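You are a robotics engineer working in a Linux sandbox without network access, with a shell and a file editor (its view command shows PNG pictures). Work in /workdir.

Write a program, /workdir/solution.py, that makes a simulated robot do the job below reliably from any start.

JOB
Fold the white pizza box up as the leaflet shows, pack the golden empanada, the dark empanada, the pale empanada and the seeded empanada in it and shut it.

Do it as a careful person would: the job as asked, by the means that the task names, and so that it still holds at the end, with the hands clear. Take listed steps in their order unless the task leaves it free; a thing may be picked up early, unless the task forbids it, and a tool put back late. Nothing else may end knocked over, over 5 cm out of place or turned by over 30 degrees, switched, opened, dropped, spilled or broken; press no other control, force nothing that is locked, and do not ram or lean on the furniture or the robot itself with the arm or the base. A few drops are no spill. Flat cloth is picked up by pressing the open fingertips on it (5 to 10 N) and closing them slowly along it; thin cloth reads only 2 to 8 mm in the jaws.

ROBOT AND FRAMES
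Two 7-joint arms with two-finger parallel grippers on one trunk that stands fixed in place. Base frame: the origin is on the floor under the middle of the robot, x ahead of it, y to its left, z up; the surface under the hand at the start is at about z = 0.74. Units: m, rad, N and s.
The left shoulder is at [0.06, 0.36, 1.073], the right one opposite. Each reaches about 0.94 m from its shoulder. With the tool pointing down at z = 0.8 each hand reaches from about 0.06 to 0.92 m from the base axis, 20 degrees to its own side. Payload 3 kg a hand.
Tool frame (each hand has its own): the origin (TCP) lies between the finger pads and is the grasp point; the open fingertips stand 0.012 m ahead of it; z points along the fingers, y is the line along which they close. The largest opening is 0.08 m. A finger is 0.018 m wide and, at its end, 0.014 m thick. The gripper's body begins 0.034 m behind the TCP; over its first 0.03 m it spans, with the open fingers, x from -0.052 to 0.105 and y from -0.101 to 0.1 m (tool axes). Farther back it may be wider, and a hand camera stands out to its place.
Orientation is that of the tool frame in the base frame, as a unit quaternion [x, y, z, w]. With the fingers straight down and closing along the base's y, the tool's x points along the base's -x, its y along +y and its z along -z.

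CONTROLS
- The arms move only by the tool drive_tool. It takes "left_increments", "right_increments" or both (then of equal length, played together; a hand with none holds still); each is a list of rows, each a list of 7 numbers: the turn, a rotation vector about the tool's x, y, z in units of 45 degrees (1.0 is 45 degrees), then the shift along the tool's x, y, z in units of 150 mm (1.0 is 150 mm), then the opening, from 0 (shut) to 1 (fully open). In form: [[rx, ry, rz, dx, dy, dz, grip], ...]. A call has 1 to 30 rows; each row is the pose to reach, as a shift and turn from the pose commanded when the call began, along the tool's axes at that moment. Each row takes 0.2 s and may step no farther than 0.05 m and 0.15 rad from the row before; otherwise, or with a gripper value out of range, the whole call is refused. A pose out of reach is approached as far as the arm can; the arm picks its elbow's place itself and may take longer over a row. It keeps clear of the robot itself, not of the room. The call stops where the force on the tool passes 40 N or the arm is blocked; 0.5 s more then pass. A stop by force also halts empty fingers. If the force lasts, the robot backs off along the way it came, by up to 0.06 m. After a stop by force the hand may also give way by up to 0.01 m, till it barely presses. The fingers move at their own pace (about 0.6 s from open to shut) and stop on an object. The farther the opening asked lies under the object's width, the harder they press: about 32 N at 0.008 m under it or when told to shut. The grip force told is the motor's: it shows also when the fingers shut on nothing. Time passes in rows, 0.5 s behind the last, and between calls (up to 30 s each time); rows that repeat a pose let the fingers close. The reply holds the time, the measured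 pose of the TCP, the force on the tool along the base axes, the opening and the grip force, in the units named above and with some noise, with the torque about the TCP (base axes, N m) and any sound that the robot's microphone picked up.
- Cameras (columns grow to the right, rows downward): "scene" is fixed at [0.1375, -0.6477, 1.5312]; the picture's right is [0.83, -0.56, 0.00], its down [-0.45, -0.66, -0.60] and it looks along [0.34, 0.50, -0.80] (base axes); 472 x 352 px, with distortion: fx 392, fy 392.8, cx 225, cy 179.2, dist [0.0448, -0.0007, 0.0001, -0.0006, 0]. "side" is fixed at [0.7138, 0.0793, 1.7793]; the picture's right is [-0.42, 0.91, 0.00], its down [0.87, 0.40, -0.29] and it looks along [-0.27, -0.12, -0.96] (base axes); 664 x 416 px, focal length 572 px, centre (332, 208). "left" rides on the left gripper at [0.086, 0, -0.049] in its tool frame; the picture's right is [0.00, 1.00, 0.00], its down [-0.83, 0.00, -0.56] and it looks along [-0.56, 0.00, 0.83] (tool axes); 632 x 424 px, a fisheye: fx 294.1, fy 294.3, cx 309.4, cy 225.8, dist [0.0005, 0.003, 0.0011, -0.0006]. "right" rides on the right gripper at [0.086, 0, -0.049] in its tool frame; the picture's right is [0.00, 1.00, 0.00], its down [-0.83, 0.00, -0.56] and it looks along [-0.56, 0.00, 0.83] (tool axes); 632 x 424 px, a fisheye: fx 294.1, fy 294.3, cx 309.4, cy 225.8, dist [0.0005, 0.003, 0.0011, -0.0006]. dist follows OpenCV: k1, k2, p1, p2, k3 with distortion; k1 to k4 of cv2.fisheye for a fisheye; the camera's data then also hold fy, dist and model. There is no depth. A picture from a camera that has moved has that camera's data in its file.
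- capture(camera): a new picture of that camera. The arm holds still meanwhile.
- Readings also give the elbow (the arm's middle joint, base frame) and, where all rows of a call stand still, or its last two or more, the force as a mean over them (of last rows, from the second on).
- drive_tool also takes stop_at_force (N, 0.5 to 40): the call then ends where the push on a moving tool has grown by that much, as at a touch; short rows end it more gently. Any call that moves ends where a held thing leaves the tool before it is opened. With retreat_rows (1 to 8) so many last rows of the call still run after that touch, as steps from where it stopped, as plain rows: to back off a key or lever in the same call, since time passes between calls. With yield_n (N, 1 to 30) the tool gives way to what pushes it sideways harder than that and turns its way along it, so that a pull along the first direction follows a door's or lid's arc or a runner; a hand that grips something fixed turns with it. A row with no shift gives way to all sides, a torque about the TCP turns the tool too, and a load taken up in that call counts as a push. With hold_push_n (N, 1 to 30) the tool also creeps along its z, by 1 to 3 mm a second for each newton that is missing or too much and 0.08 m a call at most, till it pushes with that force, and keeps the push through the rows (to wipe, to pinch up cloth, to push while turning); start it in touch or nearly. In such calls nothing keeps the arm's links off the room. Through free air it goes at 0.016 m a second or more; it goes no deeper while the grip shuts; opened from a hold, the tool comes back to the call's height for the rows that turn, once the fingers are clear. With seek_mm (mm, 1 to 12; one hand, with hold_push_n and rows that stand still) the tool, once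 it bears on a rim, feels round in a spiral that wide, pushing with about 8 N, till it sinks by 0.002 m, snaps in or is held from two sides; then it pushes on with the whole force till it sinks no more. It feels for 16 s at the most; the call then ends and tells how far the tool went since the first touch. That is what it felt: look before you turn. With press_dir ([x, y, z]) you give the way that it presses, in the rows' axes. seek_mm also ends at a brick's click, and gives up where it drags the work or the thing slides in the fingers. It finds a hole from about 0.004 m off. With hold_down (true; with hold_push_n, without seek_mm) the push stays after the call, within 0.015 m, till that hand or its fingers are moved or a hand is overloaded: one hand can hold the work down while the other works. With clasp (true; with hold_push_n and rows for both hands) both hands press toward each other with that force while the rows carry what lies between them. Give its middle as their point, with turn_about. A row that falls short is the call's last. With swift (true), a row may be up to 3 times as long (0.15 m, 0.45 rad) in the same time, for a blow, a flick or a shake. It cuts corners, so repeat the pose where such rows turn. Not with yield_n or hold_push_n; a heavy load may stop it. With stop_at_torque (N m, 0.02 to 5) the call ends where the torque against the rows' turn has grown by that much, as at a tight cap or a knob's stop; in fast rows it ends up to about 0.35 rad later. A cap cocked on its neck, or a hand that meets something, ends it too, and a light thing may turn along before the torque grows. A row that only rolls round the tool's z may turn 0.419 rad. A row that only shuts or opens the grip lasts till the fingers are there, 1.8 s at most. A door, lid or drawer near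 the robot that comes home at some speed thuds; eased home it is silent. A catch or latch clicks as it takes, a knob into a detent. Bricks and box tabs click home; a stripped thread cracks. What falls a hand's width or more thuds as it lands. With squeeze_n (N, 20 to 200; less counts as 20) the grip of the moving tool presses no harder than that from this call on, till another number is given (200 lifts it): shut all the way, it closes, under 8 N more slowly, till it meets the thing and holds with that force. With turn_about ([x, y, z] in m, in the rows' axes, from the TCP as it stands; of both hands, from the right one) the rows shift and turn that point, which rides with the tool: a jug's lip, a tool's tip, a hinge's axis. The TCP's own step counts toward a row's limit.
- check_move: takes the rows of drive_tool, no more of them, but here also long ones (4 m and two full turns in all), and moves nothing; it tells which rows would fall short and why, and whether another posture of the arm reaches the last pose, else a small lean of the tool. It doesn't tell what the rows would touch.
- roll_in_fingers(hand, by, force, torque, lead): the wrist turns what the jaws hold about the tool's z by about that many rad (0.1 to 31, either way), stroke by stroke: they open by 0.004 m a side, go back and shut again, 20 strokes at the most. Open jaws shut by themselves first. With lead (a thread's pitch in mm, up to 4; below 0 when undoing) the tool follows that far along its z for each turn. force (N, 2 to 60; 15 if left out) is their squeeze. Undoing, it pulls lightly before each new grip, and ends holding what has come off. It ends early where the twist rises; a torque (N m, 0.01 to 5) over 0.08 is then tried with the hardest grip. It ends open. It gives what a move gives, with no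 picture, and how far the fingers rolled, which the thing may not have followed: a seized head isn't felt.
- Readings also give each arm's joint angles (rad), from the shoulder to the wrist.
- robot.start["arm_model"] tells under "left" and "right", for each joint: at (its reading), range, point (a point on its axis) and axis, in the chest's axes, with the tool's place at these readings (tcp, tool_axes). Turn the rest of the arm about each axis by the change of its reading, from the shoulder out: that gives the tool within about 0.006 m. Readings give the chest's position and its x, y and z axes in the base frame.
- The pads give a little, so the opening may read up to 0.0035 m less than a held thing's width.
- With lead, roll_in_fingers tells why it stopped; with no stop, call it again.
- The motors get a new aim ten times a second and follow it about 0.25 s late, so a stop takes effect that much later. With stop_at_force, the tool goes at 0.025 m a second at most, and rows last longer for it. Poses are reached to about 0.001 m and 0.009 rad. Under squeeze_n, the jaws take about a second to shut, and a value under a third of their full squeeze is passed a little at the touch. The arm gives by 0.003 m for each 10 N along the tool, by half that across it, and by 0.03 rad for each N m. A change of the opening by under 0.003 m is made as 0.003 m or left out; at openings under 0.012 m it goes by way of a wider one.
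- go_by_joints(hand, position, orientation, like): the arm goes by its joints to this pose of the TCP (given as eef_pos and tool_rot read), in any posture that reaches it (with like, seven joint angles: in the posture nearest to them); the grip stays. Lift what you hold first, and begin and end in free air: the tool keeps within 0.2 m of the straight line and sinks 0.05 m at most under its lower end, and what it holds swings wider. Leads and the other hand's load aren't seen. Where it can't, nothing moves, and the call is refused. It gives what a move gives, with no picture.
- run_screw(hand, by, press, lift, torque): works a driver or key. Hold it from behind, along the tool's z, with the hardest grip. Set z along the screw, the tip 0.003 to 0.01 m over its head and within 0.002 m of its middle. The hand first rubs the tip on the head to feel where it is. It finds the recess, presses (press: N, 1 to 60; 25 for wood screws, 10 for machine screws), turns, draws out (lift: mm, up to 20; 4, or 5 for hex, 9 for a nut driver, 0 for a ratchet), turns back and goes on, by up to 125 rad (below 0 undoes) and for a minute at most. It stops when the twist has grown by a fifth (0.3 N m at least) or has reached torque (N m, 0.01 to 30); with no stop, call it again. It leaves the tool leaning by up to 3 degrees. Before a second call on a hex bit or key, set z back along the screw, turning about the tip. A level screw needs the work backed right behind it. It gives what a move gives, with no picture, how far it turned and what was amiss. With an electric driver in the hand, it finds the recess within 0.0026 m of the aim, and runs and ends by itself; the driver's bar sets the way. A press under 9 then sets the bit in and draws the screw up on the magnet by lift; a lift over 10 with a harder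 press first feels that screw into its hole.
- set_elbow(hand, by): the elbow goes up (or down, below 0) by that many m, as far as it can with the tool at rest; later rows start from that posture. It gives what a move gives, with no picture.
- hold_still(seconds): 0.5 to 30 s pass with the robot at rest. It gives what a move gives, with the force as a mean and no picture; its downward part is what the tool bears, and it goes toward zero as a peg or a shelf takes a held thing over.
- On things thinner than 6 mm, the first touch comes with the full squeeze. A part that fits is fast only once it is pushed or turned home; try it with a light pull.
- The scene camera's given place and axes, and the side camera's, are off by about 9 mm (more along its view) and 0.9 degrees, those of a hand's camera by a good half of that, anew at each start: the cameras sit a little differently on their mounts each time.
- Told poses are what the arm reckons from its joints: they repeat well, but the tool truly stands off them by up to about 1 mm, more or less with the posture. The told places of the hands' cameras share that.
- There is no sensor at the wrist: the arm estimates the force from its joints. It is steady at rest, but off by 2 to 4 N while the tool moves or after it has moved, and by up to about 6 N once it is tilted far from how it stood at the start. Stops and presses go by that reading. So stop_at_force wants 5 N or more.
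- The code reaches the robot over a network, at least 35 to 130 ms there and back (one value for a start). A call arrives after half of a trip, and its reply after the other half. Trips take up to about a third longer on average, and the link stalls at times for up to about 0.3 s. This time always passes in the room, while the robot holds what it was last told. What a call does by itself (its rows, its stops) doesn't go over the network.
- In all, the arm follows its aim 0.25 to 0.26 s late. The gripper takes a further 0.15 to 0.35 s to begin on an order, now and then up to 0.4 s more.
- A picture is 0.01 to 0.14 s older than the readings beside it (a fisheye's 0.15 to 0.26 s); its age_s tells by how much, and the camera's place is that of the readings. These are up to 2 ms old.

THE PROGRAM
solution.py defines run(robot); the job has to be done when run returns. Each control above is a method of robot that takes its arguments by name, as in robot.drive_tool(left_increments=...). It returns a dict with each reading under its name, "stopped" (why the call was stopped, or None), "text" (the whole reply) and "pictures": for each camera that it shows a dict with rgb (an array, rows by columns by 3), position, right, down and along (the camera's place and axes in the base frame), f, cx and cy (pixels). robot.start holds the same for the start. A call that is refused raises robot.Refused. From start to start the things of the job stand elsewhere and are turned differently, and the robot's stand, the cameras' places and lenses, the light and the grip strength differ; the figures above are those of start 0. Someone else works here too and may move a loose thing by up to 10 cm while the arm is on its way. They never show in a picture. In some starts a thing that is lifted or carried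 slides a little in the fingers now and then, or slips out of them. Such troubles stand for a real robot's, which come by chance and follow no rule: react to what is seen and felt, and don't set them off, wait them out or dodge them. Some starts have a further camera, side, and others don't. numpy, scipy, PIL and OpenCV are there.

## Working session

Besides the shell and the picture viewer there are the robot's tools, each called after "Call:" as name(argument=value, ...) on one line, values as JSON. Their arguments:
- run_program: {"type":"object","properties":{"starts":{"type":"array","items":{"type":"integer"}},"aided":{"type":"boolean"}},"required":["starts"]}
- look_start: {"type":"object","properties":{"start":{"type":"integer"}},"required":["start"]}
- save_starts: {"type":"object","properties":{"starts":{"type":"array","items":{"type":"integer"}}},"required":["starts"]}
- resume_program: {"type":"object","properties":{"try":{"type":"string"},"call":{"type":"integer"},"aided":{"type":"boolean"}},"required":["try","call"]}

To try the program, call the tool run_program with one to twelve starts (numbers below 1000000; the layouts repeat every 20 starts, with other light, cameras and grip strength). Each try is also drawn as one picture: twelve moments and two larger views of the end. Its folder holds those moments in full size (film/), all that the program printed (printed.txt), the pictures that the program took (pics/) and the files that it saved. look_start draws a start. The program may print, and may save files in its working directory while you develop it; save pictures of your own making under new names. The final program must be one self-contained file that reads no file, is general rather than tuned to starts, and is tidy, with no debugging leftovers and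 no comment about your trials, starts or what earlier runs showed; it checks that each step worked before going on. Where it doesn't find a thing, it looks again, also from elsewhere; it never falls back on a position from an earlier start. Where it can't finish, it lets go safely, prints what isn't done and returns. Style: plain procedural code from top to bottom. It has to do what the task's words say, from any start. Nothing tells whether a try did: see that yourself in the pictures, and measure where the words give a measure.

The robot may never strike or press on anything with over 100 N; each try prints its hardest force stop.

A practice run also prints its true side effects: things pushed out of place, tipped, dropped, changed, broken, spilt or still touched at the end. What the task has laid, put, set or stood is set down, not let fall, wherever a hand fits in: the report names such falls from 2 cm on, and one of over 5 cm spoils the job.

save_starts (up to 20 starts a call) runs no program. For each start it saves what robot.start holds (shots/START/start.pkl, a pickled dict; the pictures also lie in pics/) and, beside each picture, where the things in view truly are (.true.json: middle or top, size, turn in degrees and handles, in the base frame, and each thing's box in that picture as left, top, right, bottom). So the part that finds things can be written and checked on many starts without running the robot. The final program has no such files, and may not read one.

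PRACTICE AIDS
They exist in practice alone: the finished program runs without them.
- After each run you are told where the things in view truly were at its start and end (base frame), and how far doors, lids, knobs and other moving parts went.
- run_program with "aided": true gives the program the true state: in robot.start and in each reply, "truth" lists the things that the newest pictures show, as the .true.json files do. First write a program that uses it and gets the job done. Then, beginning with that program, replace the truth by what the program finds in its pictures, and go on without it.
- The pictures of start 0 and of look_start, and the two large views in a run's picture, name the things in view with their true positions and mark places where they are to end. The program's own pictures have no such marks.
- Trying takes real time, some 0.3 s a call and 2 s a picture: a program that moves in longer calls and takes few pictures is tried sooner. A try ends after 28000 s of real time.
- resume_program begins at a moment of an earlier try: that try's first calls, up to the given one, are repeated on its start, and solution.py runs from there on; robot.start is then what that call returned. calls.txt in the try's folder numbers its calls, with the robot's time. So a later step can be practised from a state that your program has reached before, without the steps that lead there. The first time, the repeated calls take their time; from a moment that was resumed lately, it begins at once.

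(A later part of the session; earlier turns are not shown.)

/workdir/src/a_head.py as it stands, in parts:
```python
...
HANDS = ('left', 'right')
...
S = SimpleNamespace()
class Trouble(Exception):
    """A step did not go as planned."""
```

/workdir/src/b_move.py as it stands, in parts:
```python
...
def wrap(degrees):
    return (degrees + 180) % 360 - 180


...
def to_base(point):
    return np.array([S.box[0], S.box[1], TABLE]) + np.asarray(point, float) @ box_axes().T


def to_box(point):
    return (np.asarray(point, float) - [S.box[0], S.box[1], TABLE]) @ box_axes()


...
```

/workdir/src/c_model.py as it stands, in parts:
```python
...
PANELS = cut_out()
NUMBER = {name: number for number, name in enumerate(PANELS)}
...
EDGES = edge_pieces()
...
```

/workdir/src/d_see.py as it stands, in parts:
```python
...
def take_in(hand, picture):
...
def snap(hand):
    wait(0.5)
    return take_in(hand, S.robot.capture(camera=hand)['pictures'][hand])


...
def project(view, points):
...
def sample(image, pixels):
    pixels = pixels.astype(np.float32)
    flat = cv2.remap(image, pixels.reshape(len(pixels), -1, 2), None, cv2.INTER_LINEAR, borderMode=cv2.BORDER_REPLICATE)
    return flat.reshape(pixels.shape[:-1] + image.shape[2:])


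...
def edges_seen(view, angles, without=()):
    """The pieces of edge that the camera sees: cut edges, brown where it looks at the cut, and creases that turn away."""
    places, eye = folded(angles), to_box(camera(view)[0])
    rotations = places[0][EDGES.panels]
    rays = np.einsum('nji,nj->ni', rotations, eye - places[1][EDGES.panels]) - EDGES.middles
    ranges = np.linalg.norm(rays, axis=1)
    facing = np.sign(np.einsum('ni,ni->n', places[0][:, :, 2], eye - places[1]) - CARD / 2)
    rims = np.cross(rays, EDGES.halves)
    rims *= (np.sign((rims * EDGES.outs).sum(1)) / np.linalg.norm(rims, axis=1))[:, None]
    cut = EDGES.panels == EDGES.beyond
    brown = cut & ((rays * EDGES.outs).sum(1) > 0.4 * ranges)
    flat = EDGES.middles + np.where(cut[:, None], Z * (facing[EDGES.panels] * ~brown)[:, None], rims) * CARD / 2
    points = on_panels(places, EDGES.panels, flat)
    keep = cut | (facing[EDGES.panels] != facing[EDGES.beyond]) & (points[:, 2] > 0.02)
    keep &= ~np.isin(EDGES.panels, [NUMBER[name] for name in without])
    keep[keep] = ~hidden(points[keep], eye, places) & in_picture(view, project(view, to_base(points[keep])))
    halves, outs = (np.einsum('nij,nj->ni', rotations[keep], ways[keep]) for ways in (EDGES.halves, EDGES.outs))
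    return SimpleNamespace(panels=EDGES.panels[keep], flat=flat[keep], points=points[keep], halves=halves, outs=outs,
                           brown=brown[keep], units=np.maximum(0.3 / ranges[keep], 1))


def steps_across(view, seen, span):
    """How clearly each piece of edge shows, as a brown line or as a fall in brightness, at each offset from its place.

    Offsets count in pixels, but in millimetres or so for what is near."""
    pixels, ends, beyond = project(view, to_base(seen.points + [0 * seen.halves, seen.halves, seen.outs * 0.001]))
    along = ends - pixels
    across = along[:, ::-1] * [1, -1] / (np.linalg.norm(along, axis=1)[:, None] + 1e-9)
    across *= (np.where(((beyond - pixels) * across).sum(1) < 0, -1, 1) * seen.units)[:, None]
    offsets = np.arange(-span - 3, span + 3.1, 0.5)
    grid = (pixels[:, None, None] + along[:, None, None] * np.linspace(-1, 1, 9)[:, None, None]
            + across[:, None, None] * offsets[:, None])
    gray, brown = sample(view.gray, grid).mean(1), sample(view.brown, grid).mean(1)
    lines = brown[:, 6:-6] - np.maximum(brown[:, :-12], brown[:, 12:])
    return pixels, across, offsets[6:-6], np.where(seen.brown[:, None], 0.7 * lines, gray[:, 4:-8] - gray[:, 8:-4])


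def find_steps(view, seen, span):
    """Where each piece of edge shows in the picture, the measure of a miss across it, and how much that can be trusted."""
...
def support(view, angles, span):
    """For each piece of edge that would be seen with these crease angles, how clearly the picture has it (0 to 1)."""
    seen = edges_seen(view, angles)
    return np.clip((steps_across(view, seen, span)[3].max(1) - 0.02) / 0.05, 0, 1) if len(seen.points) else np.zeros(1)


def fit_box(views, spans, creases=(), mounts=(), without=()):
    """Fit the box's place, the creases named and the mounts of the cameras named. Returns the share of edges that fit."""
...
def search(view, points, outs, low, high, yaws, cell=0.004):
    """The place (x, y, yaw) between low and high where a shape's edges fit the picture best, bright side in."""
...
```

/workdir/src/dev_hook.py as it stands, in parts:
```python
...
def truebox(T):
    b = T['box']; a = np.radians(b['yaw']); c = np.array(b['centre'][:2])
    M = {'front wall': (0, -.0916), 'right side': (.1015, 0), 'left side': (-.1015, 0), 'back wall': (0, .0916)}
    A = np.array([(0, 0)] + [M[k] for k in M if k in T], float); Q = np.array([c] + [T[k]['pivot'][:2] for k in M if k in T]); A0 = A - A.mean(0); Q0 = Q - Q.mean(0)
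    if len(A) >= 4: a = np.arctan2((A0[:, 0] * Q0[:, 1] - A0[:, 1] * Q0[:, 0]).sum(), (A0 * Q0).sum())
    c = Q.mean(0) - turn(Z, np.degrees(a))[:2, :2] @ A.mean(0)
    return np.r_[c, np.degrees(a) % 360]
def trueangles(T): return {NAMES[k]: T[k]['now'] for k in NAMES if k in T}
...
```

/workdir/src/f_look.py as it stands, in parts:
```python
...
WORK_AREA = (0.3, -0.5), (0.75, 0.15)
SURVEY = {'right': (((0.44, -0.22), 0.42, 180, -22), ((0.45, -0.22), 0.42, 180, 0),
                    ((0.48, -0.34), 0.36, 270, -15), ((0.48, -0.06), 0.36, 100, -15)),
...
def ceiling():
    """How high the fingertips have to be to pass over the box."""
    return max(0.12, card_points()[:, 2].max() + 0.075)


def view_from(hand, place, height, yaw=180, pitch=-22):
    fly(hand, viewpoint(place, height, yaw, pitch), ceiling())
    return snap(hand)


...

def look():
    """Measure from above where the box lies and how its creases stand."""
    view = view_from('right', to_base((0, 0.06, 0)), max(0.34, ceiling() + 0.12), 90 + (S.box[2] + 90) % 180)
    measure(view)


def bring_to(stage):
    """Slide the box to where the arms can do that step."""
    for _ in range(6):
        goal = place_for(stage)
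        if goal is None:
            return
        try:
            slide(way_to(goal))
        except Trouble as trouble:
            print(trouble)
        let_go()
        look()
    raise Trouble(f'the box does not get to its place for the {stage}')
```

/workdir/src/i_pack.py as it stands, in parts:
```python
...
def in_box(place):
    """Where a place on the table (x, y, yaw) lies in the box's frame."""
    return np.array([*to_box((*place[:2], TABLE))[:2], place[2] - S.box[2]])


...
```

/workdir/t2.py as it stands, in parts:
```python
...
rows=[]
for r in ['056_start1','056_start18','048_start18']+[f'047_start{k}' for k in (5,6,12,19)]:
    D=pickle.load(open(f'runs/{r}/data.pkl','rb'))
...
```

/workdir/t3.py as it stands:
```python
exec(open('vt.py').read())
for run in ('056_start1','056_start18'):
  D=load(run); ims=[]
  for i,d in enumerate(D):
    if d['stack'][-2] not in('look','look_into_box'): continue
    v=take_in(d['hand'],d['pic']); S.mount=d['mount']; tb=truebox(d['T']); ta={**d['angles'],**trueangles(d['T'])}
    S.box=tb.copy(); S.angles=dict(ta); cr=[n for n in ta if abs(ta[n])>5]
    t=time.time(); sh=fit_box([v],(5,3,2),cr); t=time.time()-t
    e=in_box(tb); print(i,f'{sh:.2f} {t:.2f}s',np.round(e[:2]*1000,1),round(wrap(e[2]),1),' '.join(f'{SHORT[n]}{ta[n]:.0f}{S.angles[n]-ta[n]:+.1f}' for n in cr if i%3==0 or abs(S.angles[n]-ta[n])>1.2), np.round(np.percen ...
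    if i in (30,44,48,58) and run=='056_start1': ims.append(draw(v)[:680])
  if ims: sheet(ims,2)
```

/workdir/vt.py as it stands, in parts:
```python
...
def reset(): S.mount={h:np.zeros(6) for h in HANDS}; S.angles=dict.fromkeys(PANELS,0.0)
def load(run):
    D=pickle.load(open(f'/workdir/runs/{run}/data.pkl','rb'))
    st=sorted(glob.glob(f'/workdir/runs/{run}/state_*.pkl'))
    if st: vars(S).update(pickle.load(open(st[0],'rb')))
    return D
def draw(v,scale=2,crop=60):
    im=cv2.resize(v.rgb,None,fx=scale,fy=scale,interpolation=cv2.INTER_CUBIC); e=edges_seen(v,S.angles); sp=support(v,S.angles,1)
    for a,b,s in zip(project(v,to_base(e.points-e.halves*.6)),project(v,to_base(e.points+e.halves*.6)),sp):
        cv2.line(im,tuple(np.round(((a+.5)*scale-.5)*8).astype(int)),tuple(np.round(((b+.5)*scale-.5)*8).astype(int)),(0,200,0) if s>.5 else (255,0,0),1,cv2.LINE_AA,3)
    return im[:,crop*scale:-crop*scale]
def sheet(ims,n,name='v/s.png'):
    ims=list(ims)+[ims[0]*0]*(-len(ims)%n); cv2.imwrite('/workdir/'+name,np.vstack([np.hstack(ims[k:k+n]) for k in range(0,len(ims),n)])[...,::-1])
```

```bash
cd /workdir; cat > t4.py <<'E'
exec(open('vt.py').read())
from collections import defaultdict
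R=defaultdict(list)
for run in ('056_start1','056_start18','048_start18'):
  D=load(run); reset(); V=[take_in(d['hand'],d['pic']) for d in D[:8]]; V=V[:4]+V[5:]
  tb=truebox(D[8]['T']); S.box=tb.copy(); sh=fit_box(V,(12,8,5,3,3),mounts=HANDS); print(run,sh,in_box(tb)[:2]*1000,wrap(tb[2]-S.box[2]),S.mount)
  for v in V:
    e=edges_seen(v,S.angles); px,ac,tr=find_steps(v,e,3); p0=project(v,to_base(e.points)); p1=project(v,to_base(e.points+e.outs*.001))
    r=((px-p0)*ac).sum(1)/((p1-p0)*ac).sum(1)
    for k in range(len(r)):
        if tr[k]>.9: R[(list(PANELS)[e.panels[k]],tuple(np.round(e.outs[k,:2],1)+0),round(float(e.flat[k]@e.outs[k])*1000))].append(r[k])
for k in sorted(R): 
    if len(R[k])>5: print(k[0],*k[1],k[2],len(R[k]),f'{np.median(R[k]):.1f}',end=' | ')
E
python3 t4.py
```

```text
056_start1 0.9691176470588235 [-0.7196  1.5488] 0.07383212231744096 {'left': array([0.0041, 0.0017, 0.0119, 0.011 , 0.0051, 0.0024]), 'right': array([ 0.0001,  0.0021,  0.0098,  0.0069, -0.0049, -0.0035])}
056_start18 0.9515151515151515 [-0.9164  0.3987] -0.06759078446663125 {'left': array([ 0.0009, -0.0024,  0.0009,  0.0023,  0.003 ,  0.0017]), 'right': array([-0.0012,  0.003 , -0.0034, -0.001 ,  0.0044,  0.0063])}
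048_start18 0.9527272727272728 [-0.9513  0.2797] -0.06795930894847402 {'left': array([ 0.0004, -0.0025,  0.0009,  0.0025,  0.0033,  0.0019]), 'right': array([-0.0012,  0.0032, -0.0035, -0.0007,  0.0045,  0.0062])}
back -1.0 0.0 101 63 -0.1 | back 1.0 0.0 101 54 0.0 | far back ear -1.0 0.0 150 40 0.2 | far back ear -0.9 0.5 192 21 -0.2 | far back ear 0.0 1.0 148 42 -0.0 | far back ear 1.0 0.0 -104 37 -0.8 | far front ear -1.0 0.0 150 34 0.2 | far front ear -0.9 -0.5 192 17 -0.4 | far front ear 0.0 -1.0 148 32 -0.3 | far front ear 1.0 0.0 -104 32 -1.2 | far wall -1.0 0.0 152 188 0.0 | far wing -1.0 0.0 140 68 0.3 | far wing -0.9 -0.5 30 36 0.2 | far wing -0.7 -0.7 -20 21 0.2 | far wing -0.4 -0.9 -104 18 0.8 | far wing -0.4 0.9 323 43 0.7 | flap -1.0 0.3 169 30 0.4 | flap 0.0 1.0 359 143 -0.2 | flap 1.0 0.3 169 28 0.5 | floor 0.0 -1.0 81 80 0.5 | floor 0.0 1.0 -87 52 0.3 | front -1.0 0.0 102 57 -0.9 | front 1.0 0.0 102 49 -0.6 | inner -1.0 -0.1 108 63 0.3 | inner 0.0 -1.0 198 112 -0.3 | inner 0.0 -1.0 200 72 0.0 | inner 1.0 -0.1 108 58 0.1 | near back ear -1.0 0.0 -104 54 -0.4 | near back ear 0.0 1.0 148 36 -0.0 | near back ear 0.9 0.5 192 18 -0.4 | near back ear 1.0 0.0 150 36 0.1 | near front ear -1.0 0.0 -104 53 -0.9 | near front ear 0.0 -1.0 148 40 -0.3 | near front ear 0.9 -0.5 192 20 -0.5 | near front ear 1.0 0.0 150 40 0.1 | near wall 1.0 0.0 152 195 -0.0 | near wing 0.4 -0.9 -104 14 1.0 | near wing 0.4 0.9 323 42 0.7 | near wing 0.7 -0.7 -20 18 0.0 | near wing 0.9 -0.5 30 34 0.2 | near wing 1.0 0.0 140 80 0.2 | top -1.0 0.0 99 21 -0.2 | top 1.0 0.0 99 19 -0.4 | 
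```

```bash
cd /workdir; cat > t4.py <<'E'
exec(open('vt.py').read())
D=load('056_start18'); ims=[]
for i in (18,24):
    d=D[i]; v=take_in(d['hand'],d['pic']); S.mount=d['mount']; tb=truebox(d['T']); ta={**d['angles'],**trueangles(d['T'])}
    S.box=tb.copy(); S.angles=dict(ta); cr=[n for n in ta if abs(ta[n])>5]; fit_box([v],(5,3,2),cr)
    ims.append(draw(v,5)[150:900,1500:2200])
    e=edges_seen(v,S.angles); f=steps_across(v,e,3)[3]; k=e.panels==NUMBER['near front ear']
    print(np.c_[e.brown[k],np.round(f[k][:,::2]*100)].astype(int))
sheet(ims,2)
E
python3 t4.py
```

```text
[[  1   1   2   2  -1  -6 -11 -14]
 [  1  -2  -3  -2   2   3   2  -2]
 [  1  -1  -1  -1  -2  -4  -2   2]
 [  0  -1  -3  -3  -2  -4 -13 -24]
 [  0 -12 -10  -7  -5  -5  -7  -9]
 [  0   0   9  19  27  16 -11 -30]
 [  0   3   1   6  12   6 -10 -21]
 [  0  10  11  11   5  -2  -7  -7]]
[[  1   1   2   2  -1  -7 -12 -12]
 [  1  -2  -3  -1   2   3   1  -4]
 [  1  -1  -1  -2  -4  -3   2   4]
 [  0  -1  -2  -3  -2  -3 -12 -23]
 [  0  -8  -8  -6  -5  -6  -9 -12]
 [  0   1   8  17  26  18  -9 -29]
 [  0  10   9   8  11   6  -9 -21]
 [  0  10  13  15  12   3  -6  -9]]
```

View /workdir/v/s.png

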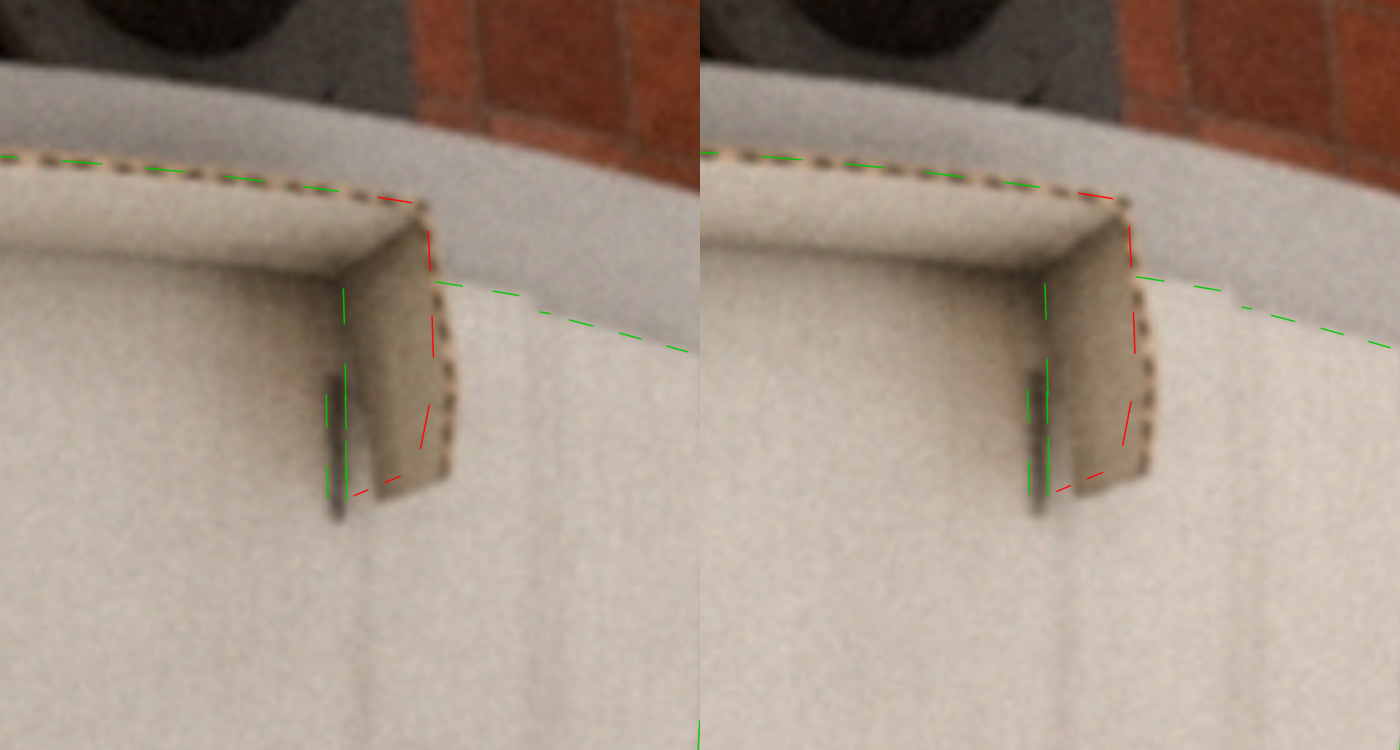

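```bash
cd /workdir; python3 - <<'E'
p='src/d_see.py'; s=open(p).read()
s=s.replace("""    gray, brown = sample(view.gray, grid).mean(1), sample(view.brown, grid).mean(1)
    lines = brown[:, 6:-6] - np.maximum(brown[:, :-12], brown[:, 12:])
    return pixels, across, offsets[6:-6], np.where(seen.brown[:, None], 0.7 * lines, gray[:, 4:-8] - gray[:, 8:-4])
""","""    shades = sample(view.gray, grid)
    gray, cut = shades.mean(1), 0.6 * sample(view.brown, grid).mean(1) + 0.5 * np.abs(np.diff(shades, 2, 1)).mean(1)
    lines = cut[:, 6:-6] - np.maximum(cut[:, :-12], cut[:, 12:])
    return pixels, across, offsets[6:-6], np.where(seen.brown[:, None], lines, gray[:, 4:-8] - gray[:, 8:-4])
""")
s=s.replace("as a brown line or as a fall","as a brown, fluted line or as a fall")
s=s.replace("""    keep &= ~np.isin(EDGES.panels, [NUMBER[name] for name in without])
""","""    halves, outs = (np.einsum('nij,nj->ni', rotations, ways) for ways in (EDGES.halves, EDGES.outs))
    keep &= (outs[:, 2] > -0.7) & ~np.isin(EDGES.panels, [NUMBER[name] for name in without])
""")
s=s.replace("""    halves, outs = (np.einsum('nij,nj->ni', rotations[keep], ways[keep]) for ways in (EDGES.halves, EDGES.outs))
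    return SimpleNamespace(panels=EDGES.panels[keep], flat=flat[keep], points=points[keep], halves=halves, outs=outs,
                           brown=brown[keep], units=np.maximum(0.3 / ranges[keep], 1))""","""    return SimpleNamespace(panels=EDGES.panels[keep], flat=flat[keep], points=points[keep], halves=halves[keep],
                           outs=outs[keep], brown=brown[keep], units=np.maximum(0.3 / ranges[keep], 1))""")
open(p,'w').write(s)
E
python3 t4.py | head -5; python3 t3.py | awk 'NR>8 && NR<24 || NR>27' | cut -c1-170
```

```text
[[  1   2   5   5  -2 -12 -17 -15]
 [  1  -7   2   8   7  -2 -13 -17]
 [  1  -8  -3   5   8   3  -8 -16]
 [  0  -1  -1  -4 -11 -20 -20 -11]
 [  0   0  -1  -7 -20 -26 -20  -9]]
24 0.95 0.05s [-0.2  1.9] 0.2 nW87+0.5 nF84+2.3 nB-14+0.4 fW88+0.0 fF-17+0.3 fB-17+0.6 [0.06 0.18]
26 0.97 0.07s [-0.6  2.1] -0.1 nF84+1.6 [0.06 0.18]
28 0.95 0.07s [-1.   1.4] 0.0 nF84+2.0 fF84+2.1 [0.06 0.17]
30 0.95 0.06s [-0.7  1.5] 0.1 nW87+0.7 nF84+1.5 nB87+0.3 fW86+0.1 fF84+1.6 fB87-0.0 [0.07 0.18]
32 0.96 0.07s [-0.5  1.7] 0.1 nF84+1.5 fF84+2.1 [0.06 0.17]
34 0.93 0.10s [-0.7  2.2] -0.1 F90+1.6 fB87-1.5 [0.15 0.18]
36 0.86 0.09s [-0.8  0.7] 0.0 F90+0.5 T81+1.2 I98+1.1 nW89+0.5 nF90+0.0 nB87+0.9 fW90-0.6 fF90+0.0 fB87+0.0 [0.01 0.14]
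38 0.88 0.10s [-0.5  1.1] 0.2 nG90+3.3 [0.07 0.18]
40 0.90 0.08s [-0.8  1.4] -0.1 F90+1.3 nG90+3.8 fG90+3.7 [0.12 0.17]
42 0.90 0.09s [-0.6  1.7] -0.0 F90+1.1 T81+0.8 I98+0.6 nW89+0.8 nG90+3.9 nF90+0.0 nB87+0.4 fW90+0.2 fG90+3.6 fF90+0.0 fB87-0.9 [0.13 0.16]
44 0.91 0.10s [-0.5  0.1] 0.0 T81+1.3 Fl78+7.0 nG90+3.7 nB87+2.0 fG90+3.7 fB87+2.4 [0.06 0.17]
46 0.84 0.11s [-0.1  1.4] 0.0 Fl78+6.4 nG90+3.5 [0.1  0.18]
48 0.88 0.13s [-1.   1.4] 0.0 F90+1.0 T82+0.7 I98+0.5 Bk34-0.7 Fl84+0.7 nW89+0.9 nG93+0.7 nF90+0.0 nB87-0.1 fW90-0.1 fG90-2.0 fF90+0.0 fB88+1.4 [0.12 0.16]
49 0.87 0.08s [ 0.4 -0.4] 0.3 nG93+1.7 [0.21 0.25]
53 0.87 0.11s [ 0.3 -0.2] 0.3 nG93+1.5 [0.21 0.25]
10 0.96 0.02s [-0.6  0.1] -0.1  [0. 0.]
12 0.92 0.03s [-0.6  0.5] -0.2 nW87+0.6 nB-13+1.1 [-0.1   0.11]
14 0.91 0.05s [-0.8  0.8] -0.0 nB-13+1.4 fW87-1.3 [-0.   0.1]
16 0.95 0.04s [-0.6  0.7] 0.0  [0.07 0.12]
18 0.96 0.05s [-0.7  0.9] -0.1 nW86+0.3 nF84+1.9 nB-13+0.7 fW87-0.4 fF-13-0.1 fB-13+0.9 [0.08 0.12]
20 0.94 0.04s [-0.7  1.2] -0.0 nF84+2.3 [0.08 0.12]
22 0.92 0.06s [-0.4  0.5] -0.1 nF84+2.2 fF84+2.4 [0.05 0.12]
24 0.90 0.06s [-0.1  0.9] -0.0 nW86+0.1 nF84+2.6 nB87-0.6 fW85-0.1 fF84+2.5 fB87-0.5 [0.05 0.12]
26 0.90 0.08s [-0.3  1. ] 0.0 F90+1.4 nB87-1.5 [0.08 0.12]
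28 0.89 0.13s [-0.1  0.9] -0.1 F52+3.3 I64+2.8 nF85+4.8 [0.05 0.12]
30 0.87 0.06s [0.  0.9] 0.1 F46+4.8 T55-1.0 I58-1.1 nW88+0.1 nF85+0.3 nB87-0.3 fW87+0.1 fF84-0.6 fB87+0.0 [0.02 0.11]
32 0.96 0.08s [-0.4  0.5] 0.0 F43+5.3 I58-2.5 nF85-2.1 fF84-1.5 [0.03 0.11]
```

```bash
cd /workdir; python3 - <<'E'
p='src/f_look.py'; s=open(p).read()
a=s.index("def look():"); b=s.index("def bring_to(")
s=s[:a]+'''def choose_angles(view, names, choices, span):
    """Set these creases to the choice that the picture bears out best."""
    def merit(choice):
        return (support(view, {**S.angles, **dict(zip(names, choice))}, span) - 0.4).sum()

    S.angles.update(zip(names, max(choices, key=merit)))


def hanging_on(name):
    return [name] + [panel for child in PANELS if PANELS[child].parent == name for panel in hanging_on(child)] if name else []


def measure(view, loose):
    """Fit the box's place and creases to a picture; the loose panel may stand anyhow. Returns the share that fits."""
    moving = hanging_on(loose)
    fit_box([view], (12, 8, 5), without=moving)
    if loose == 'back':
        moving = ['back', 'lid']
        choose_angles(view, moving, [(back, lid) for back in range(0, 93, 2) for lid in range(0, 97, 3)
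                                     if lid == 0 or back > 30 and back % 4 == 0], 5)
    elif loose == 'front':
        choose_angles(view, moving, [(front, *curl) for front in range(0, 93, 3) for curl in CURLS], 3)
    if loose != 'back':
        for name in moving:
            choose_angles(view, [name], np.arange(-30 if 'ear' in name else 0, 125, 1.5)[:, None], 1)
    return fit_box([view], (5, 3, 2), [name for name in PANELS if name in moving or S.angles[name] and name not in S.fast])


def seek_box(view, loose):
    """Search the whole picture for the box as it is folded now."""
    seen = edges_seen(view, S.angles, hanging_on(loose))
    level = np.abs(seen.halves[:, 2]) < 0.002
    away = np.where(seen.outs[:, 2:] > 0.7, seen.points - to_box(view.position), seen.outs)
    outs = np.cross(seen.halves, Z)
    outs *= np.sign((outs * away).sum(1))[:, None]
    S.box = search(view, seen.points[level], outs[level], *WORK_AREA, S.box[2] + np.arange(-70, 71, 2))[1]


def look(loose=None):
    """Measure from above where the box lies and how its creases stand; if it is not where it should be, seek it."""
    for attempt in range(6):
        box, angles = S.box.copy(), dict(S.angles)
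        yaw = 90 + (S.box[2] + 90) % 180
        view = view_from('right', to_base((0, 0.06, 0)), max(0.34 + 0.02 * attempt, ceiling() + 0.12), yaw)
        if measure(view, loose) > 0.75 - 0.02 * attempt:
            return
        S.box, S.angles = box, angles
        seek_box(view_from('right', (0.48, -0.15), 0.5) if attempt % 2 else view, loose)
    raise Trouble('the box is not to be found')


def check_box(hand):
    """See from close by that the box has not moved."""
    box = S.box.copy()
    share = fit_box([snap(hand)], (8, 5, 3))
    moved, S.box = S.box - box, box
    if share < 0.45 or np.linalg.norm(moved[:2]) > 0.006 or abs(moved[2]) > 2.5:
        raise Trouble('the box has moved')


'''+s[b:]
s=s.replace("SURVEY = {","CURLS = ((0, 0), (10, 10), (25, 25), (40, 45), (55, 60), (70, 80), (96, 63), (78, 101))\nSURVEY = {")
open(p,'w').write(s)
E
cat > t5.py <<'E'
exec(open('vt.py').read())
rng=np.random.default_rng(0)
for run in sys.argv[1:]:
  D=load(run)
  for i,d in enumerate(D):
    if d['stack'][-1]!='check_box': continue
    v=take_in(d['hand'],d['pic']); S.mount=d['mount']; S.angles=d['angles']; b=d['box']
    def chk(off):
        S.box=b+off; s0=support(v,S.angles,3); sh=fit_box([v],(8,5,3)); m=S.box-b-off; return sh,np.linalg.norm(m[:2])*1000,abs(m[2]),s0.mean(),len(s0)
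    r=chk(np.zeros(3)); miss=[]
    for k in range(24):
        a=rng.uniform(0,6.3); dd=rng.uniform(.012,.1); q=chk(np.array([dd*np.cos(a),dd*np.sin(a),rng.uniform(-4,4)]))
        if q[1]<6 and q[2]<2.5: miss.append(round(q[0],2))
    print(i,d['stack'][-3],d['hand'],np.round(r,2),'moved:',sorted(miss)[-2:])
E
python3 t5.py 056_start1 056_start18 | sed 's/np.float64//g'
```

```text
9 slide right [ 1.    1.85  0.17  1.   32.  ] moved: [(0.17), (0.34)]
11 fold_up left [ 0.85  1.65  0.2   0.86 34.  ] moved: [(0.11), (0.22)]
13 fold_up left [ 0.81  1.62  0.33  0.81 33.  ] moved: [(0.09), (0.18)]
15 g right [ 0.89  1.65  0.15  0.9  39.  ] moved: [(0.18), (0.2)]
17 fold_up right [ 0.74  1.2   0.33  0.75 31.  ] moved: [(0.06), (0.15)]
19 fold_up right [ 0.82  1.1   0.35  0.8  33.  ] moved: [(0.34), (0.39)]
21 g right [ 0.9   1.9   0.02  0.94 35.  ] moved: [(0.11), (0.3)]
23 fold_ear left [ 0.84  2.01  0.11  0.92 38.  ] moved: [(0.08), (0.2)]
25 fold_ear right [ 0.88  1.93  0.5   0.93 33.  ] moved: [(0.2), (0.28)]
27 fold_ear left [ 0.94  1.06  0.06  1.   36.  ] moved: [(0.0), (0.19)]
29 fold_ear right [ 1.    1.89  0.01  1.   25.  ] moved: [(0.28), (0.3)]
31 g right [ 0.73  1.61  0.2   0.83 33.  ] moved: [(0.32), (0.38)]
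33 fold_front left [ 0.93  1.    0.26  0.96 28.  ] moved: [(0.14), (0.21)]
35 g right [ 0.85  1.8   0.12  0.85 24.  ] moved: [(0.24), (0.31)]
37 fold_up left [ 0.95  3.    0.24  0.92 22.  ] moved: [(0.21), (0.26)]
39 fold_up right [ 0.83  1.05  0.39  0.89 18.  ] moved: [(0.17), (0.17)]
41 g right [ 0.76  2.18  0.24  0.87 30.  ] moved: [(0.35), (0.41)]
43 fold_up right [ 0.85  1.84  0.05  0.93 19.  ] moved: [(0.18), (0.53)]
45 lift_lid right [ 0.6   6.78  0.27  0.54 26.  ] moved: [(0.24), (0.32)]
47 get_under_lid right [ 0.08 13.4   1.6   0.    6.  ] moved: [(0.17), (0.25)]
57 get_under_lid right [ 0.67 20.06  1.27  0.    6.  ] moved: [(0.38), (0.5)]
9 slide right [ 0.98  1.67  0.07  0.98 45.  ] moved: [(0.05), (0.09)]
11 fold_up left [ 0.83  0.38  0.02  0.82 35.  ] moved: [(0.21), (0.22)]
13 fold_up right [ 0.8   2.3   0.18  0.77 35.  ] moved: [(0.18), (0.23)]
15 g right [ 0.71  1.32  0.33  0.87 36.  ] moved: [(0.24), (0.46)]
17 fold_ear left [ 0.9   0.29  0.08  0.94 42.  ] moved: [(0.08), (0.09)]
19 fold_ear right [ 0.92  1.57  0.04  0.94 41.  ] moved: [(0.26), (0.28)]
21 fold_ear left [ 0.95  0.76  0.07  1.   40.  ] moved: [(0.07), (0.19)]
23 fold_ear right [ 0.75  2.67  0.    0.85 37.  ] moved: [(0.29), (0.3)]
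25 fold_front left [ 0.97  0.73  0.1   0.94 29.  ] moved: [(0.06), (0.08)]
27 fold_front left [0.71 2.34 0.58 0.5  7.  ] moved: [(0.5), (0.71)]
29 fold_front left [1.   1.38 0.44 0.81 7.  ] moved: [(0.12), (0.5)]
31 fold_front left [0.71 2.59 1.62 0.77 6.  ] moved: [(1.0), (1.0)]
```

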